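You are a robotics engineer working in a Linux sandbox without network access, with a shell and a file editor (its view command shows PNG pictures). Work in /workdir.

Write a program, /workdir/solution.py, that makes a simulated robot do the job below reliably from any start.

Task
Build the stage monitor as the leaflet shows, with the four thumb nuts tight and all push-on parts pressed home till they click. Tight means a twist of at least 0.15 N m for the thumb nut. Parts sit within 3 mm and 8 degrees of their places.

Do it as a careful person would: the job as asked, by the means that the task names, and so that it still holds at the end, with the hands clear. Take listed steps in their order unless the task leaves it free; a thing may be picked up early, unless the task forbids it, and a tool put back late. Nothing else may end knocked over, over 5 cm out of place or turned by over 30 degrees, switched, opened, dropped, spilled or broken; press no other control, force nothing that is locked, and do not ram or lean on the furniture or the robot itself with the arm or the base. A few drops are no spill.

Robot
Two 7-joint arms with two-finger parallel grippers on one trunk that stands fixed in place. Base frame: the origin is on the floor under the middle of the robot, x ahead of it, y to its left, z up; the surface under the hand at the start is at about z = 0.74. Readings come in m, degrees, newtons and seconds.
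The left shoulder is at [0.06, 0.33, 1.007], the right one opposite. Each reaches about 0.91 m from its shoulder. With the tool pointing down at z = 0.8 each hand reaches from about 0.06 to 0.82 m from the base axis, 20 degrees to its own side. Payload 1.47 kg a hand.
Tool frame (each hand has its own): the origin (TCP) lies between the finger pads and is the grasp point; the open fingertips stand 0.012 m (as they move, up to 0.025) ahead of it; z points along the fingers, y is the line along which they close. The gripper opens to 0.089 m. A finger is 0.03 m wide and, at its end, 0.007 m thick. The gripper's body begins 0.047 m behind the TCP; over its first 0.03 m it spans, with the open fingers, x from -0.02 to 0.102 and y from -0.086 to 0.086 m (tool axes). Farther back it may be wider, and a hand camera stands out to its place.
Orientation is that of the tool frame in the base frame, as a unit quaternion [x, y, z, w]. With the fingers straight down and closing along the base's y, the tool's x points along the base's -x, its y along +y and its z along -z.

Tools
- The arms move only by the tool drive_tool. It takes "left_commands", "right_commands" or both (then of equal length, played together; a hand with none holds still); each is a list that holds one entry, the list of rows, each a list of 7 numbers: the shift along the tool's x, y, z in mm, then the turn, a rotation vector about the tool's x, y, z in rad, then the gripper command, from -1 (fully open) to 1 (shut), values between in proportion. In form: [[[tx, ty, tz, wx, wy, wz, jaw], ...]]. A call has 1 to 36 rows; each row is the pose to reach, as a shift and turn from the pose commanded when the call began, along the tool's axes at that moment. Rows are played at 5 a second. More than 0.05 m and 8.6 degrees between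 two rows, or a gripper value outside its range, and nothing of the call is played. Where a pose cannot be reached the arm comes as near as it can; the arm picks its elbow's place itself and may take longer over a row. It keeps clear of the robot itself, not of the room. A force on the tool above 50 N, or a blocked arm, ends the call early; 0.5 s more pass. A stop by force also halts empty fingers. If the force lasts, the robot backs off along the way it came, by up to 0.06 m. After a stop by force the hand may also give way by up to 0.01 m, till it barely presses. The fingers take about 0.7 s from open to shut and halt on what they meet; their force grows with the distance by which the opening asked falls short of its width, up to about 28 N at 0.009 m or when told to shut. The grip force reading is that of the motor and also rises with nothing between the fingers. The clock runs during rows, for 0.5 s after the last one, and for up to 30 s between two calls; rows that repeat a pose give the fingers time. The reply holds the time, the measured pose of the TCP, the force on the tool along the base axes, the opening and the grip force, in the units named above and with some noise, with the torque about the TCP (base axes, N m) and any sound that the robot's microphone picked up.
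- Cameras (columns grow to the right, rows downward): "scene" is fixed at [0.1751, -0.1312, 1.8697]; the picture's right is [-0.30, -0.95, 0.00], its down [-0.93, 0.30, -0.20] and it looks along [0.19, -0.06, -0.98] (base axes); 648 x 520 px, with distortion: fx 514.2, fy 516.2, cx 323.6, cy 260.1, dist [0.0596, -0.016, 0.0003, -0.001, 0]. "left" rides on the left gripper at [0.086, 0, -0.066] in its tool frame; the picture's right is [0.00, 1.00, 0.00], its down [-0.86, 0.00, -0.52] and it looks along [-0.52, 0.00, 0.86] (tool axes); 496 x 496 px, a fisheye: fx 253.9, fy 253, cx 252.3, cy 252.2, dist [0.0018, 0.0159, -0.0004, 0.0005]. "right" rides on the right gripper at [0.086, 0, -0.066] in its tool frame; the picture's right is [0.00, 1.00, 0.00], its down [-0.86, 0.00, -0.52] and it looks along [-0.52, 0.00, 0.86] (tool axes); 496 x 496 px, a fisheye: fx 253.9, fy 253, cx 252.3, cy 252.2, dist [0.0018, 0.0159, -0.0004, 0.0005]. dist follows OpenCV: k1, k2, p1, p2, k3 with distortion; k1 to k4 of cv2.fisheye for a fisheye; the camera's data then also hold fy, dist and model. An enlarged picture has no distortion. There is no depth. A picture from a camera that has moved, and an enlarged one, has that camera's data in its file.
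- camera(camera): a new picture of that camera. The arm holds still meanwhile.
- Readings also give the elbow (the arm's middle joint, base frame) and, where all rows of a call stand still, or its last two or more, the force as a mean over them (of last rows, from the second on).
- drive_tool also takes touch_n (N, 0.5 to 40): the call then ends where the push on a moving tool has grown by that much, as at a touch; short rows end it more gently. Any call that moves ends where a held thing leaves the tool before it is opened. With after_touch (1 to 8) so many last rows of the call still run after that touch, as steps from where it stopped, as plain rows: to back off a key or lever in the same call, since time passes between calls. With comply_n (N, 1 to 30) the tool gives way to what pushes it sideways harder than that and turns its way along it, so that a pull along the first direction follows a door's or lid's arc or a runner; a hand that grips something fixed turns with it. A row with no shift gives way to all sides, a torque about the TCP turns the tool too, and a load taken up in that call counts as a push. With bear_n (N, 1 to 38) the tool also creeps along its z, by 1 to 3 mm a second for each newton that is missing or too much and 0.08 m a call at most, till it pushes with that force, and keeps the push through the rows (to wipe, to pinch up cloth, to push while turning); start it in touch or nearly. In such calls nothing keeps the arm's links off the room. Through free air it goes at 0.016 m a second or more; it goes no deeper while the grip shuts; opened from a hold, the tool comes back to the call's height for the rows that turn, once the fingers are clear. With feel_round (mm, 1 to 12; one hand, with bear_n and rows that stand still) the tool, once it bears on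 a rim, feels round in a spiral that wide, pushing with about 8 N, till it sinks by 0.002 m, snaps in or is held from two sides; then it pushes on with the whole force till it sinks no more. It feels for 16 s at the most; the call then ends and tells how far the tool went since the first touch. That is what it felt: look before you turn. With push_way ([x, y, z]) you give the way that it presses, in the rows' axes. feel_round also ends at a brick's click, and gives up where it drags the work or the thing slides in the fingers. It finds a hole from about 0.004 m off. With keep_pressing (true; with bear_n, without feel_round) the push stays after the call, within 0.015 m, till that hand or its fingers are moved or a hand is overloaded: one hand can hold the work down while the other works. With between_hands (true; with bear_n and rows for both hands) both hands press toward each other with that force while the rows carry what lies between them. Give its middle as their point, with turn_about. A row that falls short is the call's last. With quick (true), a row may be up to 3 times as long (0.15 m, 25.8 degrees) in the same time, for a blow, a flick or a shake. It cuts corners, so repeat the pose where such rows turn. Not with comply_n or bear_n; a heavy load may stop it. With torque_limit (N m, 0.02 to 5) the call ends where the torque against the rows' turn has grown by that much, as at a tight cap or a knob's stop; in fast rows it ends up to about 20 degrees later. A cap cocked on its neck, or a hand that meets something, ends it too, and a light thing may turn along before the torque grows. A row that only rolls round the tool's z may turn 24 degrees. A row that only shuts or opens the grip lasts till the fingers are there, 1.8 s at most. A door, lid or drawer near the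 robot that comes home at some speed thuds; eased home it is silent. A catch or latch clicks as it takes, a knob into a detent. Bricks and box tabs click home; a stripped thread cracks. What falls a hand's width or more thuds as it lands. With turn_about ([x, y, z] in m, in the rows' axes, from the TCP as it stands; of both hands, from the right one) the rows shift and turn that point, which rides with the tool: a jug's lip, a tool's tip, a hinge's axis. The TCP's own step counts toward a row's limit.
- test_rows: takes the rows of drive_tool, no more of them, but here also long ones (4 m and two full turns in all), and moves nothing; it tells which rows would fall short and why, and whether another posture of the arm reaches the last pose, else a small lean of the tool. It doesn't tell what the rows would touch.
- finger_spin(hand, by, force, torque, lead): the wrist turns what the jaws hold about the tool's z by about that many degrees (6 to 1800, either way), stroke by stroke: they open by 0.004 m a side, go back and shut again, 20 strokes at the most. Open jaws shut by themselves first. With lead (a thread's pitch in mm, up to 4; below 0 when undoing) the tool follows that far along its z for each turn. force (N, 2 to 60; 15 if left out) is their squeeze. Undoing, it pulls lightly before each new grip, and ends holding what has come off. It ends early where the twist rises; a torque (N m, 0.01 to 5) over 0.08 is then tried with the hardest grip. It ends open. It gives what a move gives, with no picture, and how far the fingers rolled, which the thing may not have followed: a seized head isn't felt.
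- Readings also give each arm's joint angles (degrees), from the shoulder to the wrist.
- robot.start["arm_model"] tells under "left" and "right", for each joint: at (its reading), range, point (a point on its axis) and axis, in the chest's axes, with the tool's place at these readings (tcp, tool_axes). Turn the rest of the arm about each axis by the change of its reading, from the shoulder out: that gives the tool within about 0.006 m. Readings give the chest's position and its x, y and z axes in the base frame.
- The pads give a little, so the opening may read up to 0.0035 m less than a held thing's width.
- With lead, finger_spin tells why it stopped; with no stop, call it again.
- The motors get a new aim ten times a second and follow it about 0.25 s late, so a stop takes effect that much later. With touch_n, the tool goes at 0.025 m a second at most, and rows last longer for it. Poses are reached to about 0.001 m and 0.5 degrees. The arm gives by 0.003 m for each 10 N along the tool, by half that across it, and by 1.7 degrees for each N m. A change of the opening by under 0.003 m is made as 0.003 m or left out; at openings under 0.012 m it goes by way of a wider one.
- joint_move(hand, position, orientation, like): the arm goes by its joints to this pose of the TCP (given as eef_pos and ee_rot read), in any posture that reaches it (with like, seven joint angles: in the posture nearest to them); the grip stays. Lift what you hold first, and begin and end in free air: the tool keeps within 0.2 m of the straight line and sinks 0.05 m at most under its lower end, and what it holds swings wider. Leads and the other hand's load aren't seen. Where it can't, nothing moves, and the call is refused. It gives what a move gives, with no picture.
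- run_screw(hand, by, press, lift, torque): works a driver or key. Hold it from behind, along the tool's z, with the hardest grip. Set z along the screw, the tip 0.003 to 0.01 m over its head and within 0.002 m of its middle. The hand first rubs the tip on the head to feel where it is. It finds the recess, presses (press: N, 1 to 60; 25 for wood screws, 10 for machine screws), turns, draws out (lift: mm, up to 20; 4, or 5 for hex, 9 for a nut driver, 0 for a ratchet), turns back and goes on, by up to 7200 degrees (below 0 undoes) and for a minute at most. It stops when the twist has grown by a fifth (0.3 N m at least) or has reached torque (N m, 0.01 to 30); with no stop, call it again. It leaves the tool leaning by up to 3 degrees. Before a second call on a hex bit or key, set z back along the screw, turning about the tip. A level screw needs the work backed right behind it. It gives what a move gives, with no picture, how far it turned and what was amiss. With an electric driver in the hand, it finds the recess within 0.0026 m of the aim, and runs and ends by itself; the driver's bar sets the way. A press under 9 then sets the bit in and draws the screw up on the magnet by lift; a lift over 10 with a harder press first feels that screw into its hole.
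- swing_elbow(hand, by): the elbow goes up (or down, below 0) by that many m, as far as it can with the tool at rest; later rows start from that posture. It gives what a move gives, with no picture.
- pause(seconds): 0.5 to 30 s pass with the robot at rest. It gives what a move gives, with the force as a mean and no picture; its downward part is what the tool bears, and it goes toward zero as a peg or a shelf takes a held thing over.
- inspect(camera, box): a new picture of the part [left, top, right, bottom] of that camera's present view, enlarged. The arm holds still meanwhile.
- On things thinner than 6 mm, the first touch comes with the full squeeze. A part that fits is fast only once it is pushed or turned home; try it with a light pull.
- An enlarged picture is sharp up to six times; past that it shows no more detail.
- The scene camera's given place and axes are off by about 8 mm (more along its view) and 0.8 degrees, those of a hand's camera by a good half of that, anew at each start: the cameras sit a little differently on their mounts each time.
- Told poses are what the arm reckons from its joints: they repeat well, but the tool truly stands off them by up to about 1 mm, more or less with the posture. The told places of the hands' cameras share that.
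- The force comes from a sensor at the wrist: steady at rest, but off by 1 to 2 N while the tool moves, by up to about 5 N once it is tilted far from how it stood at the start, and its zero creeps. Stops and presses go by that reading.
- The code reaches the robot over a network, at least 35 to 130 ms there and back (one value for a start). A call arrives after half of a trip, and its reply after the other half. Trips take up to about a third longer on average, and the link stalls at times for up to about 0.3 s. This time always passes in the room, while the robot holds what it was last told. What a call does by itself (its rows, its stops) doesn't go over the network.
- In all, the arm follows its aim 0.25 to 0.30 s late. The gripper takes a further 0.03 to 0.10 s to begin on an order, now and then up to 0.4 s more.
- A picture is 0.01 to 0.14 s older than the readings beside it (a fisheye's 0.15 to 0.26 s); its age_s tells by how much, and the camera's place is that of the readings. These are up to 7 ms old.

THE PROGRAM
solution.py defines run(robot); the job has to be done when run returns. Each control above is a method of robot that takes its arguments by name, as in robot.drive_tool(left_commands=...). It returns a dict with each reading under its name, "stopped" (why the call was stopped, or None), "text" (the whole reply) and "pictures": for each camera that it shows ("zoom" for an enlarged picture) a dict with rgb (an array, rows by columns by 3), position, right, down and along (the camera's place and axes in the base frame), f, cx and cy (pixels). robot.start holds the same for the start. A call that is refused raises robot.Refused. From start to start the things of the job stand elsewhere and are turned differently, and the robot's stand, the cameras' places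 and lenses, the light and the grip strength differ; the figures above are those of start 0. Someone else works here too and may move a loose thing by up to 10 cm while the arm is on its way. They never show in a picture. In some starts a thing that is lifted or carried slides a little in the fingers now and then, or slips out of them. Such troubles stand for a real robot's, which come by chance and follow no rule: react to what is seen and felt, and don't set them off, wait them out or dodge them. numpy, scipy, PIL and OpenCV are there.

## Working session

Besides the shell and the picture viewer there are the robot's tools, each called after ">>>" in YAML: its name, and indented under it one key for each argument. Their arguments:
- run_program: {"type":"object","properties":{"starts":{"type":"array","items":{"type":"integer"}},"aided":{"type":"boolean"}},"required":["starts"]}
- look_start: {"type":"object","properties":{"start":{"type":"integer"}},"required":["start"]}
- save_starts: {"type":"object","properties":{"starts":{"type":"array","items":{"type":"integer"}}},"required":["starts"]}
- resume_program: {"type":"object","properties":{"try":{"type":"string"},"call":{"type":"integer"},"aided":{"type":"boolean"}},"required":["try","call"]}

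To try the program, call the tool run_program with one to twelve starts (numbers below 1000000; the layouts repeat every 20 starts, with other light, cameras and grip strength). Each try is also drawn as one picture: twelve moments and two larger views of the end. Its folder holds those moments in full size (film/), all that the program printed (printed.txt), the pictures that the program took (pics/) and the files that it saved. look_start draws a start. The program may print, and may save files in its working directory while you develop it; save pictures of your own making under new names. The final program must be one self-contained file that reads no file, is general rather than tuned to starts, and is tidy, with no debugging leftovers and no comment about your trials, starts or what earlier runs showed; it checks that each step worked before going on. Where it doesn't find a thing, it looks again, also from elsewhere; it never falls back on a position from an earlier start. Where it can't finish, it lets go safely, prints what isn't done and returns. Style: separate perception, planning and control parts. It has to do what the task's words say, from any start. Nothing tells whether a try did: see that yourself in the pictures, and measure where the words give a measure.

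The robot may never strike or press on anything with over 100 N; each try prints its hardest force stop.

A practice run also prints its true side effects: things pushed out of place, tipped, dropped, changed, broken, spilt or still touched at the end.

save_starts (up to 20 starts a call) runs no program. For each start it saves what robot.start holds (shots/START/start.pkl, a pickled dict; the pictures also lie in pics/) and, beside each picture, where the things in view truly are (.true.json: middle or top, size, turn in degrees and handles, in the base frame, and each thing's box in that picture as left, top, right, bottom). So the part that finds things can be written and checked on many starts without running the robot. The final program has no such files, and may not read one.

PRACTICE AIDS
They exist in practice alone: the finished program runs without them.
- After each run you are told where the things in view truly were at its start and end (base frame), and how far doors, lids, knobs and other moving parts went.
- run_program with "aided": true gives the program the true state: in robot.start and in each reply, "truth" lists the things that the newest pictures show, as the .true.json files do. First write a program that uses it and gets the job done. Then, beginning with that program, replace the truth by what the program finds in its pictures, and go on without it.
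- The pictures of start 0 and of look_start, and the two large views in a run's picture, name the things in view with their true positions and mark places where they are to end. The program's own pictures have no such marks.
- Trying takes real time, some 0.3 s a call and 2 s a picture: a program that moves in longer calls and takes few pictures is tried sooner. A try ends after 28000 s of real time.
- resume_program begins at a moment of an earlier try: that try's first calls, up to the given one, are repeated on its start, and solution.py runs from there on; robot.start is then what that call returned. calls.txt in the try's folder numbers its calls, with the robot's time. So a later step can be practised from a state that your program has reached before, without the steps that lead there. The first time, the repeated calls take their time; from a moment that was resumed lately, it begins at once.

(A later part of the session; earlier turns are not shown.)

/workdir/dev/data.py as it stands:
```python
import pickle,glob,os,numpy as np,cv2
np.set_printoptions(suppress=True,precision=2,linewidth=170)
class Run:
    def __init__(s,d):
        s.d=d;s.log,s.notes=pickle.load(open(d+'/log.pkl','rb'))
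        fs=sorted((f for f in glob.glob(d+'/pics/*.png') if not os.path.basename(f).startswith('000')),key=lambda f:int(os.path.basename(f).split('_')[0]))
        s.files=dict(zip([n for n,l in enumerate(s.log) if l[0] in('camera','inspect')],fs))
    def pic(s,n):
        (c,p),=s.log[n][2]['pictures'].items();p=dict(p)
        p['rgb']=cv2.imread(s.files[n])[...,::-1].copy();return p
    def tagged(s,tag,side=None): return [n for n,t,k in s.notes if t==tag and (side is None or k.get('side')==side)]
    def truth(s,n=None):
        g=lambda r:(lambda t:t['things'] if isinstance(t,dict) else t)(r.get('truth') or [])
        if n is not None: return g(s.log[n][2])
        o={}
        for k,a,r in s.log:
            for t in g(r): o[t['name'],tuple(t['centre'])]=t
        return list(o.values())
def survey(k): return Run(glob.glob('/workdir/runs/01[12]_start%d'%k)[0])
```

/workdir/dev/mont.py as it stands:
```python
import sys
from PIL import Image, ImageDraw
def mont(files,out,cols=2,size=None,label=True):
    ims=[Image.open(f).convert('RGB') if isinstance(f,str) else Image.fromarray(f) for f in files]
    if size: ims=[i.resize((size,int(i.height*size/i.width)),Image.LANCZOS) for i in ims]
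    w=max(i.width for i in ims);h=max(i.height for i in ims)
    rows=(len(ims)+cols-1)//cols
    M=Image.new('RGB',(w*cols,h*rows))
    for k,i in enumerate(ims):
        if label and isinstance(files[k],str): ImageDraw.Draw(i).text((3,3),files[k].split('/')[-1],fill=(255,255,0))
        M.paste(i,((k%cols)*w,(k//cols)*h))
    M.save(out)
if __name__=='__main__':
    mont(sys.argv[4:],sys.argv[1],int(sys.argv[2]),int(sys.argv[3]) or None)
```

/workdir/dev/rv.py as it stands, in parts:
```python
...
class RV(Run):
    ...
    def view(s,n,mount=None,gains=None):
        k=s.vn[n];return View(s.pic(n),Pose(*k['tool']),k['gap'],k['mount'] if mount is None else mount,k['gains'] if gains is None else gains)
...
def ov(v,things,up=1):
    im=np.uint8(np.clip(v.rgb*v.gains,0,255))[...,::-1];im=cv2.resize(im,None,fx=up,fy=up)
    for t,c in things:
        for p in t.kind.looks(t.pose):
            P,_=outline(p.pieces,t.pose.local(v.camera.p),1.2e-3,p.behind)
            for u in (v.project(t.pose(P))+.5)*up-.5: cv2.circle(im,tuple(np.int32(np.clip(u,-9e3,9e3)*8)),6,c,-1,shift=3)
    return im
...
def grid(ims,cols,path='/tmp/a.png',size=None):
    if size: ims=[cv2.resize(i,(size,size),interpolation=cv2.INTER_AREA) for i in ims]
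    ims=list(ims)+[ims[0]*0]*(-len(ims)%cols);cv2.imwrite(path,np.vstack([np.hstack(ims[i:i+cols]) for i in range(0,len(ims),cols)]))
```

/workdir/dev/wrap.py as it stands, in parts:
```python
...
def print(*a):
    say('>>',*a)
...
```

>>> run_program:
  starts: [142,143,144,145,150,151,152,153,154,155,158,160]

```text
start 142: the program ran to its end; ended at 2086 s after 945 calls; force stops 0; side effects: none; picture: runs/025_start142/film.png
truly, at the start (base frame, m): woofer gasket middle [0.344, 0.143, 0.755], turned -89.0 degrees; yellow-cone woofer middle [0.496, 0.145, 0.782], turned -89.0 degrees; dome tweeter middle [0.537, -0.445, 0.763], turned -90.0 degrees; port tube middle [0.483, -0.486, 0.763], turned -33.0 degrees; port tube middle [0.537, -0.6, 0.774], turned -90.0 degrees; thumb nut middle [0.38, -0.43, 0.751], turned -90.0 degrees; thumb nut middle [0.312, -0.532, 0.751], turned 14.0 degrees; thumb nut middle [0.416, -0.625, 0.751], turned 155.0 degrees; thumb nut middle [0.44, -0.519, 0.751], turned -137.0 degrees; tweeter horn middle [0.455, -0.445, 0.757], turned -90.0 degrees; guard bar middle [0.507, 0.238, 0.752], turned 91.0 degrees; guard bar middle [0.466, 0.004, 0.771], turned -89.0 degrees; rubber bumper middle [0.322, -0.443, 0.753], turned -134.0 degrees; rubber bumper middle [0.31, -0.486, 0.753], turned -90.0 degrees; rubber bumper middle [0.449, -0.566, 0.753], turned 157.0 degrees; rubber bumper middle [0.487, -0.612, 0.753], turned -119.0 degrees
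truly, at the end (base frame, m): woofer gasket middle [0.433, -0.148, 0.842], turned 178.0 degrees; yellow-cone woofer middle [0.432, -0.149, 0.836], turned -92.0 degrees; dome tweeter middle [0.428, -0.27, 0.838], turned -90.0 degrees; port tube middle [0.489, -0.295, 0.82], turned -136.0 degrees; port tube middle [0.365, -0.29, 0.82], turned -89.0 degrees; thumb nut middle [0.479, -0.105, 0.854], turned -86.0 degrees; thumb nut middle [0.388, -0.102, 0.854], turned 16.0 degrees; thumb nut middle [0.476, -0.195, 0.854], turned 156.0 degrees; thumb nut middle [0.385, -0.192, 0.854], turned -132.0 degrees; tweeter horn middle [0.428, -0.271, 0.852], turned -76.0 degrees; guard bar middle [0.433, -0.126, 0.852], turned -92.0 degrees; guard bar middle [0.431, -0.172, 0.852], turned -92.0 degrees; rubber bumper middle [0.514, -0.079, 0.848], turned -141.0 degrees; rubber bumper middle [0.504, -0.347, 0.848], turned -90.0 degrees; rubber bumper middle [0.346, -0.342, 0.848], turned 142.0 degrees; rubber bumper middle [0.356, -0.074, 0.848], turned -38.0 degrees

start 143: the program ran to its end; ended at 1916 s after 842 calls; force stops 0; side effects: none; picture: runs/025_start143/film.png
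truly, at the start (base frame, m): woofer gasket middle [0.41, 0.152, 0.755], turned -94.0 degrees; yellow-cone woofer middle [0.561, 0.142, 0.782], turned -94.0 degrees; dome tweeter middle [0.587, -0.445, 0.763], turned -90.0 degrees; port tube middle [0.603, -0.529, 0.764], turned 153.0 degrees; port tube middle [0.587, -0.6, 0.774], turned -90.0 degrees; thumb nut middle [0.43, -0.43, 0.751], turned -90.0 degrees; thumb nut middle [0.43, -0.486, 0.751], turned -90.0 degrees; thumb nut middle [0.457, -0.551, 0.751], turned 100.0 degrees; thumb nut middle [0.43, -0.598, 0.751], turned -90.0 degrees; tweeter horn middle [0.482, -0.456, 0.757], turned -91.0 degrees; guard bar middle [0.524, 0.046, 0.771], turned -94.0 degrees; guard bar middle [0.522, 0.004, 0.771], turned -94.0 degrees; rubber bumper middle [0.456, -0.667, 0.748], turned -13.0 degrees; rubber bumper middle [0.375, -0.472, 0.753], turned -40.0 degrees; rubber bumper middle [0.402, -0.547, 0.753], turned 4.0 degrees; rubber bumper middle [0.357, -0.566, 0.753], turned 10.0 degrees
truly, at the end (base frame, m): woofer gasket middle [0.486, -0.145, 0.842], turned -90.0 degrees; yellow-cone woofer middle [0.487, -0.144, 0.836], turned -90.0 degrees; dome tweeter middle [0.487, -0.266, 0.838], turned -45.0 degrees; port tube middle [0.549, -0.288, 0.82], turned 120.0 degrees; port tube middle [0.425, -0.289, 0.82], turned -105.0 degrees; thumb nut middle [0.532, -0.19, 0.854], turned -87.0 degrees; thumb nut middle [0.441, -0.19, 0.854], turned -134.0 degrees; thumb nut middle [0.531, -0.099, 0.854], turned 109.0 degrees; thumb nut middle [0.441, -0.099, 0.854], turned -103.0 degrees; tweeter horn middle [0.487, -0.267, 0.852], turned -90.0 degrees; guard bar middle [0.486, -0.122, 0.852], turned -90.0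 degrees; guard bar middle [0.486, -0.168, 0.852], turned -90.0 degrees; rubber bumper middle [0.565, -0.072, 0.848], turned 61.0 degrees; rubber bumper middle [0.407, -0.073, 0.848], turned -25.0 degrees; rubber bumper middle [0.408, -0.341, 0.848], turned 5.0 degrees; rubber bumper middle [0.566, -0.34, 0.848], turned 11.0 degrees

start 144: the program ran to its end; ended at 1831 s after 795 calls; force stops 0; side effects: none; picture: runs/025_start144/film.png
truly, at the start (base frame, m): woofer gasket middle [0.357, 0.09, 0.755], turned -90.0 degrees; yellow-cone woofer middle [0.525, 0.106, 0.782], turned 92.0 degrees; dome tweeter middle [0.537, -0.495, 0.763], turned -90.0 degrees; port tube middle [0.562, -0.565, 0.764], turned -81.0 degrees; port tube middle [0.537, -0.65, 0.774], turned -90.0 degrees; thumb nut middle [0.38, -0.48, 0.751], turned -90.0 degrees; thumb nut middle [0.596, -0.644, 0.746], turned 164.0 degrees; thumb nut middle [0.426, -0.557, 0.751], turned 90.0 degrees; thumb nut middle [0.393, -0.675, 0.751], turned -121.0 degrees; tweeter horn middle [0.455, -0.495, 0.757], turned -90.0 degrees; guard bar middle [0.478, -0.008, 0.771], turned -90.0 degrees; guard bar middle [0.478, -0.05, 0.771], turned -90.0 degrees; rubber bumper middle [0.341, -0.488, 0.753], turned 50.0 degrees; rubber bumper middle [0.31, -0.536, 0.753], turned -90.0 degrees; rubber bumper middle [0.28, -0.58, 0.753], turned 106.0 degrees; rubber bumper middle [0.328, -0.668, 0.753], turned -77.0 degrees
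truly, at the end (base frame, m): woofer gasket middle [0.432, -0.195, 0.842], turned -88.0 degrees; yellow-cone woofer middle [0.432, -0.195, 0.836], turned 92.0 degrees; dome tweeter middle [0.435, -0.316, 0.838], turned -44.0 degrees; port tube middle [0.498, -0.336, 0.82], turned -69.0 degrees; port tube middle [0.374, -0.34, 0.82], turned -14.0 degrees; thumb nut middle [0.476, -0.148, 0.854], turned -78.0 degrees; thumb nut middle [0.385, -0.15, 0.854], turned 153.0 degrees; thumb nut middle [0.388, -0.241, 0.854], turned 83.0 degrees; thumb nut middle [0.478, -0.238, 0.854], turned -132.0 degrees; tweeter horn middle [0.435, -0.316, 0.852], turned -44.0 degrees; guard bar middle [0.432, -0.217, 0.852], turned -89.0 degrees; guard bar middle [0.431, -0.171, 0.852], turned -89.0 degrees; rubber bumper middle [0.516, -0.388, 0.848], turned 66.0 degrees; rubber bumper middle [0.358, -0.392, 0.848], turned -58.0 degrees; rubber bumper middle [0.351, -0.124, 0.848], turned 123.0 degrees; rubber bumper middle [0.509, -0.12, 0.848], turned 59.0 degrees

start 145: the program ran to its end; ended at 1812 s after 781 calls; force stops 0; side effects: none; picture: runs/025_start145/film.png
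truly, at the start (base frame, m): woofer gasket middle [0.419, 0.087, 0.755], turned -91.0 degrees; yellow-cone woofer middle [0.571, 0.083, 0.782], turned -91.0 degrees; dome tweeter middle [0.587, -0.495, 0.763], turned -90.0 degrees; port tube middle [0.582, -0.556, 0.764], turned 30.0 degrees; port tube middle [0.555, -0.659, 0.764], turned 84.0 degrees; thumb nut middle [0.43, -0.48, 0.751], turned -90.0 degrees; thumb nut middle [0.468, -0.616, 0.751], turned -163.0 degrees; thumb nut middle [0.6, -0.621, 0.751], turned -20.0 degrees; thumb nut middle [0.514, -0.615, 0.751], turned -85.0 degrees; tweeter horn middle [0.505, -0.495, 0.757], turned -90.0 degrees; guard bar middle [0.538, -0.014, 0.771], turned -91.0 degrees; guard bar middle [0.537, -0.056, 0.771], turned -91.0 degrees; rubber bumper middle [0.36, -0.48, 0.753], turned -90.0 degrees; rubber bumper middle [0.37, -0.721, 0.748], turned -48.0 degrees; rubber bumper middle [0.349, -0.597, 0.753], turned -25.0 degrees; rubber bumper middle [0.36, -0.648, 0.753], turned -90.0 degrees
truly, at the end (base frame, m): woofer gasket middle [0.486, -0.194, 0.842], turned -89.0 degrees; yellow-cone woofer middle [0.486, -0.194, 0.836], turned -89.0 degrees; dome tweeter middle [0.489, -0.316, 0.838], turned -45.0 degrees; port tube middle [0.427, -0.339, 0.82], turned 91.0 degrees; port tube middle [0.551, -0.337, 0.82], turned -60.0 degrees; thumb nut middle [0.442, -0.24, 0.854], turned -33.0 degrees; thumb nut middle [0.441, -0.149, 0.854], turned -54.0 degrees; thumb nut middle [0.531, -0.148, 0.854], turned -7.0 degrees; thumb nut middle [0.533, -0.238, 0.854], turned -21.0 degrees; tweeter horn middle [0.488, -0.316, 0.852], turned -89.0 degrees; guard bar middle [0.487, -0.217, 0.852], turned -89.0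 degrees; guard bar middle [0.486, -0.171, 0.852], turned -89.0 degrees; rubber bumper middle [0.407, -0.123, 0.848], turned -89.0 degrees; rubber bumper middle [0.564, -0.121, 0.848], turned -48.0 degrees; rubber bumper middle [0.41, -0.391, 0.848], turned -26.0 degrees; rubber bumper middle [0.568, -0.389, 0.848], turned -89.0 degrees

start 150: the program ran to its end; ended at 1829 s after 804 calls; force stops 0; side effects: none; picture: runs/025_start150/film.png
truly, at the start (base frame, m): woofer gasket middle [0.424, 0.152, 0.755], turned -91.0 degrees; yellow-cone woofer middle [0.576, 0.151, 0.782], turned -91.0 degrees; dome tweeter middle [0.587, -0.445, 0.763], turned -90.0 degrees; port tube middle [0.587, -0.525, 0.774], turned -90.0 degrees; port tube middle [0.587, -0.6, 0.774], turned -90.0 degrees; thumb nut middle [0.408, -0.444, 0.751], turned 68.0 degrees; thumb nut middle [0.541, -0.57, 0.751], turned -172.0 degrees; thumb nut middle [0.43, -0.542, 0.751], turned -90.0 degrees; thumb nut middle [0.43, -0.598, 0.751], turned -90.0 degrees; tweeter horn middle [0.495, -0.471, 0.757], turned 0.0 degrees; guard bar middle [0.544, 0.053, 0.771], turned -91.0 degrees; guard bar middle [0.544, 0.011, 0.771], turned -91.0 degrees; rubber bumper middle [0.36, -0.43, 0.753], turned -90.0 degrees; rubber bumper middle [0.542, -0.671, 0.748], turned 135.0 degrees; rubber bumper middle [0.369, -0.526, 0.753], turned 8.0 degrees; rubber bumper middle [0.388, -0.596, 0.753], turned -3.0 degrees
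truly, at the end (base frame, m): woofer gasket middle [0.488, -0.156, 0.842], turned -91.0 degrees; yellow-cone woofer middle [0.489, -0.155, 0.836], turned -91.0 degrees; dome tweeter middle [0.486, -0.277, 0.838], turned -92.0 degrees; port tube middle [0.547, -0.301, 0.82], turned -45.0 degrees; port tube middle [0.423, -0.298, 0.82], turned -107.0 degrees; thumb nut middle [0.442, -0.199, 0.854], turned 144.0 degrees; thumb nut middle [0.535, -0.111, 0.854], turned -72.0 degrees; thumb nut middle [0.444, -0.109, 0.854], turned 11.0 degrees; thumb nut middle [0.533, -0.202, 0.854], turned -9.0 degrees; tweeter horn middle [0.486, -0.277, 0.852], turned 44.0 degrees; guard bar middle [0.489, -0.132, 0.852], turned -91.0 degrees; guard bar middle [0.488, -0.178, 0.852], turned -91.0 degrees; rubber bumper middle [0.411, -0.081, 0.848], turned -76.0 degrees; rubber bumper middle [0.563, -0.353, 0.848], turned -166.0 degrees; rubber bumper middle [0.405, -0.349, 0.848], turned 20.0 degrees; rubber bumper middle [0.569, -0.085, 0.848], turned 11.0 degrees

start 151: the program ran to its end; ended at 1896 s after 847 calls; force stops 0; side effects: none; picture: runs/025_start151/film.png
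truly, at the start (base frame, m): woofer gasket middle [0.349, 0.21, 0.755], turned -96.0 degrees; yellow-cone woofer middle [0.5, 0.195, 0.782], turned -96.0 degrees; dome tweeter middle [0.537, -0.395, 0.763], turned -90.0 degrees; port tube middle [0.544, -0.49, 0.764], turned 5.0 degrees; port tube middle [0.537, -0.55, 0.774], turned -90.0 degrees; thumb nut middle [0.285, -0.431, 0.751], turned -80.0 degrees; thumb nut middle [0.386, -0.505, 0.751], turned -118.0 degrees; thumb nut middle [0.333, -0.532, 0.751], turned -57.0 degrees; thumb nut middle [0.488, -0.498, 0.751], turned 123.0 degrees; tweeter horn middle [0.386, -0.406, 0.757], turned 21.0 degrees; guard bar middle [0.46, 0.101, 0.771], turned -96.0 degrees; guard bar middle [0.456, 0.059, 0.771], turned -96.0 degrees; rubber bumper middle [0.305, -0.39, 0.753], turned 90.0 degrees; rubber bumper middle [0.337, -0.616, 0.748], turned -87.0 degrees; rubber bumper middle [0.331, -0.474, 0.753], turned 73.0 degrees; rubber bumper middle [0.433, -0.504, 0.753], turned -21.0 degrees
truly, at the end (base frame, m): woofer gasket middle [0.431, -0.1, 0.842], turned -90.0 degrees; yellow-cone woofer middle [0.431, -0.1, 0.836], turned -90.0 degrees; dome tweeter middle [0.431, -0.222, 0.838], turned -46.0 degrees; port tube middle [0.493, -0.245, 0.82], turned 157.0 degrees; port tube middle [0.369, -0.245, 0.82], turned -74.0 degrees; thumb nut middle [0.476, -0.146, 0.854], turned -96.0 degrees; thumb nut middle [0.477, -0.056, 0.854], turned -2.0 degrees; thumb nut middle [0.386, -0.055, 0.854], turned -8.0 degrees; thumb nut middle [0.386, -0.146, 0.854], turned -159.0 degrees; tweeter horn middle [0.431, -0.223, 0.852], turned 50.0 degrees; guard bar middle [0.431, -0.078, 0.852], turned -90.0 degrees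; guard bar middle [0.431, -0.124, 0.852], turned -90.0 degrees; rubber bumper middle [0.353, -0.028, 0.848], turned 89.0 degrees; rubber bumper middle [0.51, -0.297, 0.848], turned -88.0 degrees; rubber bumper middle [0.511, -0.029, 0.848], turned 133.0 degrees; rubber bumper middle [0.352, -0.296, 0.848], turned -22.0 degrees

start 152: the program ran to its end; ended at 1909 s after 812 calls; force stops 0; side effects: none; picture: runs/025_start152/film.png
truly, at the start (base frame, m): woofer gasket middle [0.347, 0.154, 0.755], turned -94.0 degrees; yellow-cone woofer middle [0.509, 0.172, 0.782], turned -173.0 degrees; dome tweeter middle [0.537, -0.445, 0.763], turned -90.0 degrees; port tube middle [0.537, -0.525, 0.774], turned -90.0 degrees; port tube middle [0.537, -0.6, 0.774], turned -90.0 degrees; thumb nut middle [0.329, -0.67, 0.746], turned -136.0 degrees; thumb nut middle [0.475, -0.545, 0.751], turned -83.0 degrees; thumb nut middle [0.282, -0.506, 0.751], turned 14.0 degrees; thumb nut middle [0.371, -0.571, 0.751], turned -38.0 degrees; tweeter horn middle [0.455, -0.445, 0.757], turned -90.0 degrees; guard bar middle [0.461, 0.047, 0.771], turned -94.0 degrees; guard bar middle [0.458, 0.005, 0.771], turned -94.0 degrees; rubber bumper middle [0.31, -0.43, 0.753], turned -90.0 degrees; rubber bumper middle [0.322, -0.469, 0.753], turned 135.0 degrees; rubber bumper middle [0.31, -0.542, 0.753], turned -90.0 degrees; rubber bumper middle [0.386, -0.485, 0.753], turned -179.0 degrees
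truly, at the end (base frame, m): woofer gasket middle [0.434, -0.143, 0.842], turned 180.0 degrees; yellow-cone woofer middle [0.435, -0.144, 0.836], turned 180.0 degrees; dome tweeter middle [0.436, -0.265, 0.838], turned -45.0 degrees; port tube middle [0.497, -0.287, 0.82], turned -92.0 degrees; port tube middle [0.373, -0.287, 0.82], turned -17.0 degrees; thumb nut middle [0.39, -0.097, 0.854], turned -133.0 degrees; thumb nut middle [0.39, -0.188, 0.854], turned 12.0 degrees; thumb nut middle [0.481, -0.188, 0.854], turned -27.0 degrees; thumb nut middle [0.481, -0.098, 0.854], turned -47.0 degrees; tweeter horn middle [0.435, -0.265, 0.852], turned -45.0 degrees; guard bar middle [0.435, -0.12, 0.852], turned -90.0 degrees; guard bar middle [0.435, -0.166, 0.852], turned -90.0 degrees; rubber bumper middle [0.356, -0.071, 0.848], turned -91.0 degrees; rubber bumper middle [0.514, -0.071, 0.848], turned -164.0 degrees; rubber bumper middle [0.514, -0.339, 0.848], turned -90.0 degrees; rubber bumper middle [0.356, -0.339, 0.848], turned -166.0 degrees

start 153: the program ran to its end; ended at 2076 s after 966 calls; force stops 1, the hardest at 50 N; side effects: none; picture: runs/025_start153/film.png
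truly, at the start (base frame, m): woofer gasket middle [0.367, 0.05, 0.755], turned -94.0 degrees; yellow-cone woofer middle [0.55, 0.045, 0.782], turned -172.0 degrees; dome tweeter middle [0.537, -0.545, 0.763], turned -90.0 degrees; port tube middle [0.534, -0.648, 0.763], turned -163.0 degrees; port tube middle [0.546, -0.712, 0.764], turned -82.0 degrees; thumb nut middle [0.37, -0.528, 0.751], turned -104.0 degrees; thumb nut middle [0.363, -0.596, 0.751], turned -88.0 degrees; thumb nut middle [0.419, -0.643, 0.751], turned 176.0 degrees; thumb nut middle [0.285, -0.719, 0.751], turned -83.0 degrees; tweeter horn middle [0.454, -0.567, 0.757], turned -105.0 degrees; guard bar middle [0.481, -0.057, 0.771], turned -94.0 degrees; guard bar middle [0.477, -0.099, 0.771], turned -94.0 degrees; rubber bumper middle [0.31, -0.53, 0.753], turned -90.0 degrees; rubber bumper middle [0.319, -0.772, 0.748], turned -60.0 degrees; rubber bumper middle [0.31, -0.642, 0.753], turned -90.0 degrees; rubber bumper middle [0.377, -0.658, 0.753], turned 161.0 degrees
truly, at the end (base frame, m): woofer gasket middle [0.436, -0.245, 0.842], turned -90.0 degrees; yellow-cone woofer middle [0.437, -0.244, 0.836], turned -180.0 degrees; dome tweeter middle [0.438, -0.366, 0.838], turned -17.0 degrees; port tube middle [0.376, -0.389, 0.82], turned 164.0 degrees; port tube middle [0.5, -0.388, 0.82], turned 65.0 degrees; thumb nut middle [0.392, -0.29, 0.854], turned -113.0 degrees; thumb nut middle [0.391, -0.199, 0.854], turned -104.0 degrees; thumb nut middle [0.482, -0.199, 0.854], turned -87.0 degrees; thumb nut middle [0.482, -0.29, 0.854], turned -105.0 degrees; tweeter horn middle [0.437, -0.366, 0.852], turned -105.0 degrees; guard bar middle [0.437, -0.267, 0.852], turned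 -90.0 degrees; guard bar middle [0.437, -0.221, 0.852], turned -90.0 degrees; rubber bumper middle [0.357, -0.173, 0.848], turned -75.0 degrees; rubber bumper middle [0.515, -0.172, 0.848], turned -60.0 degrees; rubber bumper middle [0.359, -0.441, 0.848], turned -90.0 degrees; rubber bumper middle [0.517, -0.44, 0.848], turned 161.0 degrees

start 154: the program ran to its end; ended at 2033 s after 904 calls; force stops 0; side effects: none; picture: runs/025_start154/film.png
truly, at the start (base frame, m): woofer gasket middle [0.347, 0.144, 0.755], turned -88.0 degrees; yellow-cone woofer middle [0.502, 0.168, 0.782], turned 24.0 degrees; dome tweeter middle [0.537, -0.445, 0.763], turned -90.0 degrees; port tube middle [0.518, -0.538, 0.764], turned -179.0 degrees; port tube middle [0.537, -0.6, 0.774], turned -90.0 degrees; thumb nut middle [0.38, -0.43, 0.751], turned -90.0 degrees; thumb nut middle [0.38, -0.486, 0.751], turned -90.0 degrees; thumb nut middle [0.353, -0.537, 0.751], turned 165.0 degrees; thumb nut middle [0.351, -0.623, 0.751], turned 119.0 degrees; tweeter horn middle [0.468, -0.458, 0.757], turned 175.0 degrees; guard bar middle [0.471, 0.049, 0.771], turned -88.0 degrees; guard bar middle [0.472, 0.007, 0.771], turned -88.0 degrees; rubber bumper middle [0.31, -0.43, 0.753], turned -90.0 degrees; rubber bumper middle [0.476, -0.671, 0.748], turned 174.0 degrees; rubber bumper middle [0.373, -0.577, 0.753], turned 65.0 degrees; rubber bumper middle [0.31, -0.598, 0.753], turned -90.0 degrees
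truly, at the end (base frame, m): woofer gasket middle [0.43, -0.144, 0.842], turned -179.0 degrees; yellow-cone woofer middle [0.431, -0.145, 0.836], turned 1.0 degrees; dome tweeter middle [0.434, -0.266, 0.838], turned -88.0 degrees; port tube middle [0.496, -0.287, 0.82], turned 163.0 degrees; port tube middle [0.372, -0.289, 0.82], turned -13.0 degrees; thumb nut middle [0.385, -0.1, 0.854], turned -87.0 degrees; thumb nut middle [0.387, -0.19, 0.854], turned -80.0 degrees; thumb nut middle [0.476, -0.098, 0.854], turned 174.0 degrees; thumb nut middle [0.477, -0.188, 0.854], turned -159.0 degrees; tweeter horn middle [0.433, -0.266, 0.852], turned -171.0 degrees; guard bar middle [0.431, -0.121, 0.852], turned -89.0 degrees; guard bar middle [0.432, -0.167, 0.852], turned -89.0 degrees; rubber bumper middle [0.351, -0.074, 0.848], turned -74.0 degrees; rubber bumper middle [0.514, -0.339, 0.848], turned 176.0 degrees; rubber bumper middle [0.356, -0.341, 0.848], turned 64.0 degrees; rubber bumper middle [0.509, -0.071, 0.848], turned -88.0 degrees

start 155: the program ran to its end; ended at 16146 s after 4192 calls; force stops 0; side effects: none; picture: runs/025_start155/film.png
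truly, at the start (base frame, m): woofer gasket middle [0.343, 0.06, 0.755], turned -95.0 degrees; yellow-cone woofer middle [0.495, 0.048, 0.782], turned -95.0 degrees; dome tweeter middle [0.537, -0.545, 0.763], turned -90.0 degrees; port tube middle [0.639, -0.735, 0.759], turned -18.0 degrees; port tube middle [0.496, -0.721, 0.767], turned 93.0 degrees; thumb nut middle [0.367, -0.536, 0.751], turned 142.0 degrees; thumb nut middle [0.414, -0.725, 0.751], turned -23.0 degrees; thumb nut middle [0.398, -0.669, 0.751], turned -104.0 degrees; thumb nut middle [0.347, -0.711, 0.751], turned -69.0 degrees; tweeter horn middle [0.455, -0.545, 0.757], turned -90.0 degrees; guard bar middle [0.456, -0.047, 0.771], turned -95.0 degrees; guard bar middle [0.453, -0.089, 0.771], turned -95.0 degrees; rubber bumper middle [0.301, -0.56, 0.753], turned 160.0 degrees; rubber bumper middle [0.344, -0.579, 0.753], turned -25.0 degrees; rubber bumper middle [0.342, -0.65, 0.753], turned -152.0 degrees; rubber bumper middle [0.41, -0.614, 0.753], turned -112.0 degrees
truly, at the end (base frame, m): woofer gasket middle [0.438, -0.243, 0.842], turned -89.0 degrees; yellow-cone woofer middle [0.438, -0.242, 0.836], turned -90.0 degrees; dome tweeter middle [0.439, -0.364, 0.838], turned -46.0 degrees; port tube middle [0.501, -0.386, 0.82], turned 44.0 degrees; port tube middle [0.377, -0.387, 0.82], turned -78.0 degrees; thumb nut middle [0.393, -0.288, 0.854], turned 176.0 degrees; thumb nut middle [0.484, -0.287, 0.854], turned 71.0 degrees; thumb nut middle [0.483, -0.197, 0.854], turned 9.0 degrees; thumb nut middle [0.393, -0.197, 0.854], turned 53.0 degrees; tweeter horn middle [0.439, -0.364, 0.852], turned -45.0 degrees; guard bar middle [0.438, -0.265, 0.852], turned 90.0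 degrees; rubber bumper middle [0.301, -0.56, 0.753], turned 160.0 degrees; rubber bumper middle [0.344, -0.579, 0.753], turned -25.0 degrees; rubber bumper middle [0.342, -0.65, 0.753], turned -152.0 degrees; rubber bumper middle [0.41, -0.614, 0.753], turned -112.0 degrees; level knob middle [0.483, -0.613, 0.753], turned 35.0 degrees

start 158: the program ran to its end; ended at 4344 s after 1479 calls; force stops 0; side effects: none; picture: runs/025_start158/film.png
truly, at the start (base frame, m): woofer gasket middle [0.393, 0.082, 0.755], turned -90.0 degrees; yellow-cone woofer middle [0.563, 0.091, 0.782], turned 44.0 degrees; dome tweeter middle [0.587, -0.495, 0.763], turned -90.0 degrees; port tube middle [0.597, -0.555, 0.764], turned 142.0 degrees; port tube middle [0.563, -0.642, 0.764], turned 10.0 degrees; thumb nut middle [0.427, -0.522, 0.751], turned -50.0 degrees; thumb nut middle [0.647, -0.638, 0.746], turned -172.0 degrees; thumb nut middle [0.398, -0.58, 0.751], turned 38.0 degrees; thumb nut middle [0.459, -0.638, 0.751], turned -117.0 degrees; tweeter horn middle [0.505, -0.495, 0.757], turned -90.0 degrees; guard bar middle [0.514, -0.015, 0.771], turned -90.0 degrees; guard bar middle [0.515, -0.057, 0.771], turned -90.0 degrees; rubber bumper middle [0.383, -0.478, 0.753], turned -130.0 degrees; rubber bumper middle [0.339, -0.514, 0.753], turned -65.0 degrees; rubber bumper middle [0.331, -0.595, 0.753], turned -161.0 degrees; rubber bumper middle [0.61, -0.648, 0.753], turned -1.0 degrees
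truly, at the end (base frame, m): woofer gasket middle [0.487, -0.194, 0.842], turned -179.0 degrees; yellow-cone woofer middle [0.487, -0.192, 0.836], turned 0.0 degrees; dome tweeter middle [0.489, -0.315, 0.838], turned -49.0 degrees; port tube middle [0.551, -0.336, 0.82], turned 134.0 degrees; port tube middle [0.427, -0.337, 0.82], turned 61.0 degrees; thumb nut middle [0.443, -0.239, 0.854], turned 3.0 degrees; thumb nut middle [0.533, -0.238, 0.854], turned -166.0 degrees; thumb nut middle [0.532, -0.147, 0.854], turned 147.0 degrees; thumb nut middle [0.442, -0.148, 0.854], turned -8.0 degrees; tweeter horn middle [0.489, -0.315, 0.852], turned -58.0 degrees; guard bar middle [0.487, -0.17, 0.852], turned 91.0 degrees; guard bar middle [0.488, -0.216, 0.852], turned -89.0 degrees; rubber bumper middle [0.411, -0.39, 0.848], turned -115.0 degrees; rubber bumper middle [0.566, -0.12, 0.848], turned -66.0 degrees; rubber bumper middle [0.408, -0.122, 0.848], turned -26.0 degrees; rubber bumper middle [0.569, -0.388, 0.848], turned 45.0 degrees

start 160: the program ran to its end; ended at 2141 s after 967 calls; force stops 0; side effects: none; picture: runs/025_start160/film.png
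truly, at the start (base frame, m): woofer gasket middle [0.36, 0.139, 0.755], turned -88.0 degrees; yellow-cone woofer middle [0.542, 0.184, 0.782], turned 74.0 degrees; dome tweeter middle [0.537, -0.445, 0.763], turned -90.0 degrees; port tube middle [0.561, -0.535, 0.764], turned -94.0 degrees; port tube middle [0.546, -0.609, 0.764], turned 167.0 degrees; thumb nut middle [0.416, -0.473, 0.751], turned -49.0 degrees; thumb nut middle [0.297, -0.553, 0.751], turned -41.0 degrees; thumb nut middle [0.372, -0.562, 0.751], turned 29.0 degrees; thumb nut middle [0.495, -0.547, 0.751], turned -12.0 degrees; tweeter horn middle [0.39, -0.67, 0.752], turned -9.0 degrees; guard bar middle [0.435, 0.063, 0.751], turned 113.0 degrees; guard bar middle [0.485, 0.002, 0.771], turned -88.0 degrees; rubber bumper middle [0.31, -0.43, 0.753], turned -90.0 degrees; rubber bumper middle [0.31, -0.486, 0.753], turned -90.0 degrees; rubber bumper middle [0.425, -0.563, 0.753], turned 146.0 degrees; rubber bumper middle [0.28, -0.621, 0.753], turned -123.0 degrees
truly, at the end (base frame, m): woofer gasket middle [0.429, -0.148, 0.842], turned -89.0 degrees; yellow-cone woofer middle [0.431, -0.147, 0.836], turned 0.0 degrees; dome tweeter middle [0.431, -0.27, 0.838], turned -91.0 degrees; port tube middle [0.369, -0.293, 0.82], turned -105.0 degrees; port tube middle [0.493, -0.291, 0.82], turned -86.0 degrees; thumb nut middle [0.385, -0.194, 0.854], turned 16.0 degrees; thumb nut middle [0.475, -0.193, 0.854], turned 8.0 degrees; thumb nut middle [0.384, -0.103, 0.854], turned 153.0 degrees; thumb nut middle [0.474, -0.102, 0.854], turned -23.0 degrees; tweeter horn middle [0.431, -0.27, 0.852], turned -7.0 degrees; guard bar middle [0.429, -0.125, 0.852], turned -89.0 degrees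; guard bar middle [0.43, -0.171, 0.852], turned -89.0 degrees; rubber bumper middle [0.508, -0.075, 0.848], turned 15.0 degrees; rubber bumper middle [0.511, -0.343, 0.848], turned -29.0 degrees; rubber bumper middle [0.353, -0.345, 0.848], turned 140.0 degrees; rubber bumper middle [0.35, -0.077, 0.848], turned -78.0 degrees
```

```bash
cd /workdir; for d in runs/025_*; do echo "== $d: $(grep -a 'BUG' $d/log.txt | tr '\n' ' ')"; grep -a ">>" $d/log.txt | cut -c6-130 | uniq -c ; done; awk '/==== guard bar/{f=1} f' runs/025_start155/log.txt | grep -a "^# \(====\|PICK\|SETDOWN\|LETGO\|>>\|admit\|search\|study\|sight\)" | cut -c1-150 | head -40
```

```text
== runs/025_start142: 
      1 level knob: it is no longer where it was
      1 bumper: it has shifted in the fingers
== runs/025_start143: 
      1 fuse: it is no longer where it was
== runs/025_start144: 
== runs/025_start145: 
== runs/025_start150: 
== runs/025_start151: 
      1 port tube: it is no longer where it was
== runs/025_start152: 
      1 fuse: it is no longer where it was
== runs/025_start153: 
      1 thumb nut: it is no longer where it was
      1 thumb nut: the right hand's move ended early: stopped in row 9 (right hand): the held thing left the tool; the commanded pose
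      1 thumb nut: it lies the other way up
      1 tweeter: the right hand's move ended early: stopped in row 4 (right hand): the held thing left the tool; the commanded pose i
== runs/025_start154: 
      1 port tube: it is no longer where it was
      1 fuse: it is no longer where it was
== runs/025_start155: 
      1 guard bar: the left hand's move ended early: stopped in row 4 (left hand): the held thing left the tool; the commanded pose i
      3 guard bar: it is nowhere to be seen
      1 guard bar: no hand can get a grip on it
      3 guard bar: it is nowhere to be seen
      1 guard bar: no hand can get a grip on it
      1 guard bar: it is nowhere to be seen
      1 Not done: the guard bar at (0, 85) mm on the cabinet is not fitted.
      1 Not done: the fuse at (-66, -14) mm on the cabinet is not fitted.
      1 Not done: the level knob at (0, -124) mm on the cabinet is not fitted.
      1 Not done: the bumper at (-79, -134) mm on the cabinet is not fitted.
      1 Not done: the bumper at (79, -134) mm on the cabinet is not fitted.
      1 Not done: the bumper at (79, 134) mm on the cabinet is not fitted.
      1 Not done: the bumper at (-79, 134) mm on the cabinet is not fitted.
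== runs/025_start158: 
      1 guard bar: the left hand's move ended early: stopped in row 4 (left hand): the held thing left the tool; the commanded pose i
== runs/025_start160: 
      1 port tube: it is no longer where it was
      1 woofer: the left hand's move ended early: stopped in row 5 (left hand): the held thing left the tool; the commanded pose is n
      1 thumb nut: it is no longer where it was
# ==== guard bar (0, 39, -11) call 483 t 1330
# PICK l [452 -89 771] t0 c2.5(g1.2 p0.0 u1.1) gap20 h176/-180 t12/12 lift1.9
# sight guard bar [490] s0.76 [1.0 0.0 -0.1] [-0.2 0.1 -0.3] at [453.5 -88.8 770.9] t0
# sight guard bar [490, 495] s0.85 [0.0 -0.1 0.0] [-0.1 -0.0 0.0] at [453.6 -88.9 770.9] t0
# >> guard bar: the left hand's move ended early: stopped in row 4 (left hand): the held thing left the tool; the commanded pose is now the measured o
# LETGO guard bar [451 -129 863] t0 s1.00 above aim 11.2
# ==== guard bar (0, 39, -11) call 500 t 1362
# admit guard bar [455 -47 771] t0 s0.77
# admit guard bar [455 -47 771] t0 s0.73
# search [0.45 -0.13 0.74] 49s missing ['guard bar'] weak []
# admit guard bar [455 -47 771] t0 s0.67
# admit guard bar [455 -47 771] t0 s0.67
# search [0.45 -0.13 0.74] 81s missing ['guard bar'] weak []
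# admit guard bar [456 -47 771] t0 s0.91
# search [0.41 0.04 0.74] 31s missing ['guard bar'] weak []
# admit guard bar [455 -47 771] t0 s0.83
# study guard bar [446 -158 751] t69 s0.36 [544, 548, 552] -> guard bar [440 -159 876] t22 s0.37 24.7s
# search [0.42 0.01 0.74] 64s missing ['guard bar'] weak []
# admit guard bar [455 -47 771] t0 s0.87
# search [0.32 0.16 0.74] 24s missing ['guard bar'] weak []
# admit guard bar [456 -47 771] t0 s0.71
# search [0.52 0.16 0.74] 24s missing ['guard bar'] weak []
# admit guard bar [456 -47 771] t0 s0.61
# search [0.56 -0.09 0.74] 58s missing ['guard bar'] weak []
# admit guard bar [457 -47 771] t0 s0.80
# search [0.28 -0.09 0.74] 26s missing ['guard bar'] weak []
# admit guard bar [455 -47 771] t0 s0.77
# search [0.42 0.01 0.74] 38s missing ['guard bar'] weak []
# admit guard bar [456 -47 771] t0 s0.92
# admit guard bar [456 -47 771] t0 s0.92
# study guard bar [433 -438 857] t135 s0.40 [617, 621, 625] -> guard bar [414 -460 863] t19 s0.27 23.0s
# search [0.44 -0.30 0.84] 108s missing ['guard bar'] weak []
# admit guard bar [455 -47 771] t0 s0.88
# admit guard bar [455 -47 771] t0 s0.90
# study guard bar [669 -465 757] t131 s0.61 [649, 653, 657] -> guard bar [669 -447 761] t3 s0.48 22.1s
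# search [0.44 -0.30 0.84] 91s missing ['guard bar'] weak []
# search [0.29 -0.37 0.74] 51s missing ['guard bar'] weak []
# admit guard bar [456 -47 771] t0 s0.85
# admit guard bar [456 -47 771] t0 s0.85
# search [0.29 -0.23 0.74] 45s missing ['guard bar'] weak []
```

View /workdir/runs/025_start155/film.png

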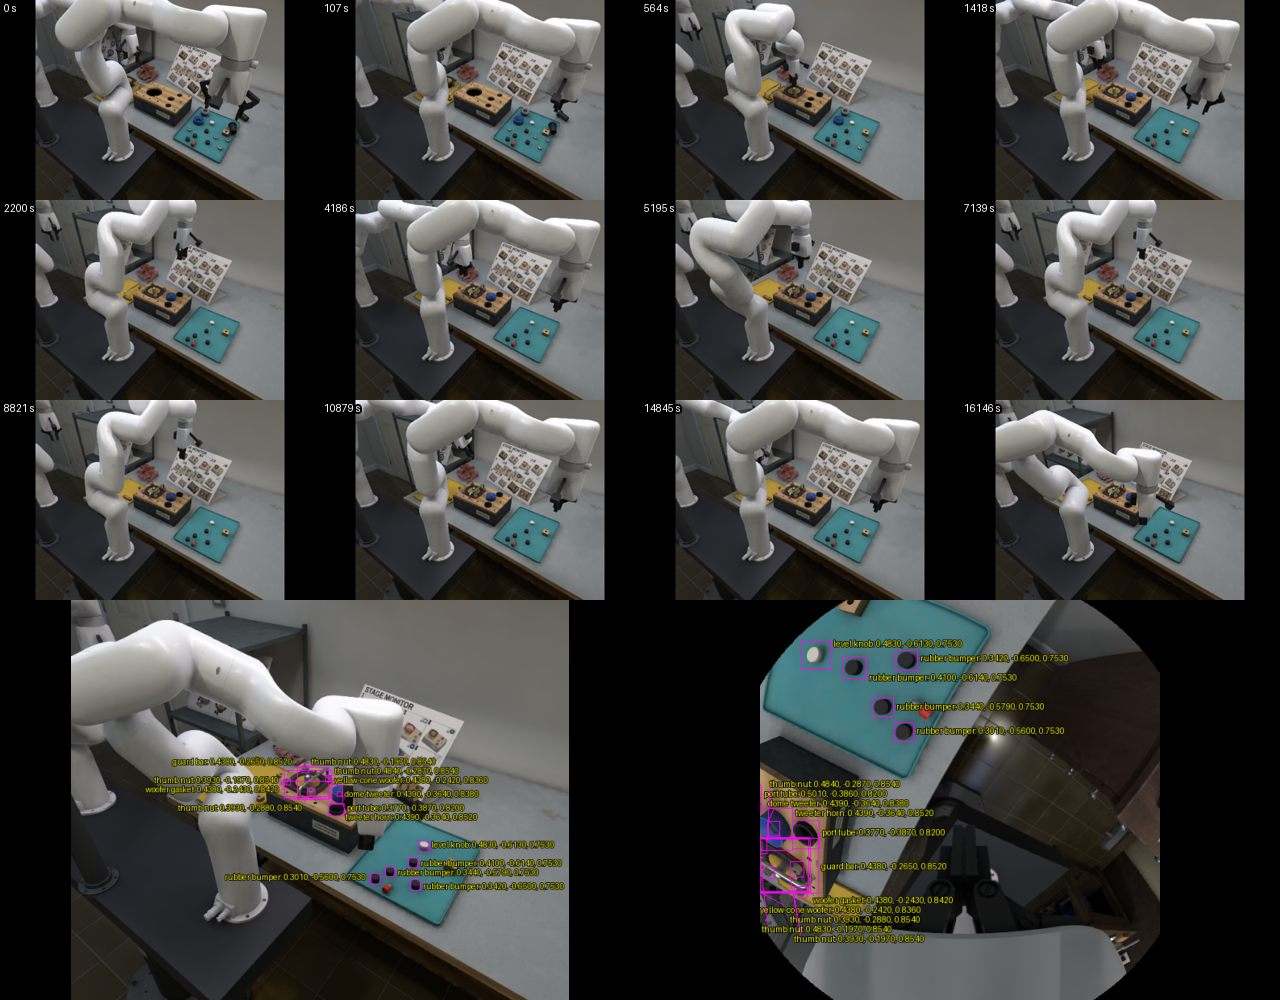

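```bash
cd /workdir && cat > /tmp/v.py <<'E'
from rv import *
r=RV('025_start155')
ims=[]
wides=[n for n in sorted(r.vn) if 500<n<600]
print(wides)
for n in (544,548,552):
    ims.append(ov(r.view(n),[]))
w=[n for n in wides if r.view(n).fisheye is not None]
print(w)
for n in w[:3]: ims.append(ov(r.view(n),[]))
grid(ims,3,size=496)
E
dev/py /tmp/v.py; grep -a -B7 -A3 "LETGO guard bar \[451" runs/025_start155/log.txt | cut -c1-200;  awk '/==== guard bar/{f=1} f' runs/025_start158/log.txt | grep -a "^# \(====\|PICK\|SETDOWN\|LETGO\|>>\|search\|study\)" | cut -c1-150 | head -48
```

```text
[503, 504, 505, 506, 507, 508, 511, 512, 513, 514, 515, 516, 517, 518, 519, 520, 521, 522, 523, 526, 527, 528, 529, 530, 531, 534, 535, 536, 537, 538, 539, 540, 543, 544, 547, 548, 551, 552, 555, 556, 557, 558, 561, 562, 563, 564, 567, 568, 569, 570, 571, 572, 573, 574, 577, 578, 579, 580, 583, 584, 585, 586, 587, 588, 589, 594, 595, 596, 597, 598, 599]
[503, 511, 526, 534, 543, 547, 551, 555, 561, 567, 577, 583, 594]
493 1352 r pause p [299.9, -734.3, 1050.1] h-180 t0 F [-1, 0, 0] gap 45.6 {'seconds': 0.5}  
# sight guard bar [490, 495] s0.85 [0.0 -0.1 0.0] [-0.1 -0.0 0.0] at [453.6 -88.9 770.9] t0
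496 1355 l drive p [416.0, -85.4, 805.8] h176 t12 F [0, 0, 1] gap 20.4 {'touch_n': 5}  
#    feel 5 short 0.4 side [-0.0 0.4] 
497 1356 l drive p [416.0, -85.4, 805.9] h176 t12 F [0, 0, 1] gap 9.2   
498 1358 l drive p [413.1, -127.3, 898.2] h177 t12 F [0, 0, 1] gap 0.0  stopped in row 4 (left hand): the held thing left the tool; the commanded pose is now the measured one 
# >> guard bar: the left hand's move ended early: stopped in row 4 (left hand): the held thing left the tool; the commanded pose is now the measured one
# LETGO guard bar [451 -129 863] t0 s1.00 above aim 11.2
499 1359 l drive p [413.0, -127.5, 898.7] h177 t12 F [0, 0, 0] gap 20.0   
500 1362 l drive p [412.8, -127.3, 938.4] h177 t12 F [0, 0, 0] gap 20.0 {'touch_n': 15}  
# ==== guard bar (0, 39, -11) call 500 t 1362
# ==== guard bar (0, 39, -11) call 523 t 1340
# PICK l [515 -15 771] t0 c1.6(g0.2 p0.0 u1.3) gap20 h0/1 t0/0 lift0.0
# >> guard bar: the left hand's move ended early: stopped in row 4 (left hand): the held thing left the tool; the commanded pose is now the measured o
# LETGO guard bar [508 -61 851] t0 s1.00 above aim -1.4
# ==== guard bar (0, 39, -11) call 540 t 1369
# search [0.51 -0.06 0.74] 80s missing ['guard bar'] weak []
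# study guard bar [515 -29 751] t94 s0.59 [574, 578, 582] -> guard bar [515 -58 771] t1 s0.76 24.9s
# study guard bar [515 -29 751] t94 s0.56 [586, 590, 594] -> guard bar [515 -58 771] t1 s0.83 28.0s
# search [0.51 -0.06 0.74] 136s missing ['guard bar'] weak []
# study guard bar [517 -35 756] t71 s0.59 [607, 611, 615] -> guard bar [515 -58 772] t1 s0.78 24.0s
# search [0.47 0.06 0.74] 59s missing ['guard bar'] weak []
# study guard bar [514 -39 762] t129 s0.55 [630, 634, 638] -> guard bar [515 -58 771] t1 s0.82 24.6s
# search [0.47 0.03 0.74] 71s missing ['guard bar'] weak []
# study guard bar [522 -40 756] t70 s0.53 [649, 653, 657] -> guard bar [515 -58 772] t1 s0.77 26.3s
# search [0.37 0.18 0.74] 56s missing ['guard bar'] weak []
# study guard bar [521 -46 751] t93 s0.72 [673, 677, 681] -> guard bar [515 -58 771] t1 s0.83 25.4s
# search [0.57 0.18 0.74] 76s missing ['guard bar'] weak []
# study guard bar [745 -266 757] t135 s0.71 [702, 706, 710] -> guard bar [755 -278 771] t3 s0.50 23.4s
# study guard bar [762 -177 757] t131 s0.61 [716, 720, 724] -> guard bar [785 -207 749] t97 s0.49 22.6s
# search [0.61 -0.07 0.74] 125s missing ['guard bar'] weak []
# study guard bar [520 -32 751] t92 s0.52 [739, 743, 747] -> guard bar [515 -58 771] t1 s0.78 23.7s
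# search [0.33 -0.07 0.74] 79s missing ['guard bar'] weak []
# study guard bar [521 -30 751] t93 s0.54 [763, 767, 771] -> guard bar [517 -58 771] t1 s0.68 24.2s
# search [0.47 0.03 0.74] 73s missing ['guard bar'] weak []
# study guard bar [749 -251 757] t134 s0.74 [797, 801, 805] -> guard bar [776 -244 747] t82 s0.49 25.5s
# study guard bar [481 -390 857] t129 s0.38 [811, 815, 819] -> guard bar [498 -415 859] t3 s0.32 23.6s
# search [0.49 -0.25 0.84] 140s missing ['guard bar'] weak []
# study guard bar [495 -390 857] t130 s0.38 [842, 846, 850] -> guard bar [503 -415 858] t2 s0.33 22.2s
# study guard bar [405 -202 857] t133 s0.35 [856, 860, 864] -> guard bar [404 -206 869] t6 s0.24 23.2s
# search [0.49 -0.25 0.84] 133s missing ['guard bar'] weak []
# search [0.34 -0.33 0.74] 52s missing ['guard bar'] weak []
# search [0.34 -0.19 0.74] 49s missing ['guard bar'] weak []
# study guard bar [413 -339 851] t107 s0.41 [902, 906, 910] -> guard bar [409 -322 881] t9 s0.39 22.4s
# study guard bar [413 -339 851] t108 s0.39 [914, 918, 922] -> guard bar [409 -323 881] t8 s0.38 22.9s
# search [0.64 -0.30 0.74] 124s missing ['guard bar'] weak []
# study guard bar [575 14 756] t70 s0.47 [940, 944, 948] -> guard bar [596 24 767] t25 s0.26 24.0s
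# search [0.64 -0.20 0.74] 91s missing ['guard bar'] weak []
# search [0.48 -0.60 0.74] 28s missing ['guard bar'] weak []
# search [0.48 -0.57 0.74] 30s missing ['guard bar'] weak []
# search [0.38 -0.72 0.74] 34s missing ['guard bar'] weak []
# search [0.58 -0.72 0.74] 27s missing ['guard bar'] weak []
# search [0.62 -0.47 0.74] 51s missing ['guard bar'] weak []
# search [0.34 -0.47 0.74] 24s missing ['guard bar'] weak []
# study guard bar [722 -414 757] t130 s0.46 [1020, 1024, 1028] -> guard bar [734 -402 764] t1 s0.47 23.5s
# search [0.48 -0.57 0.74] 69s missing ['guard bar'] weak []
# PICK l [515 -58 771] t0 c4.8(g2.4 p0.8 u1.5) gap20 h180/-179 t0/0 lift0.0
# LETGO guard bar [488 -217 854] t0 s1.00 above aim 1.6
# ==== guard bar (0, 85, -11) call 1068 t 3481
```

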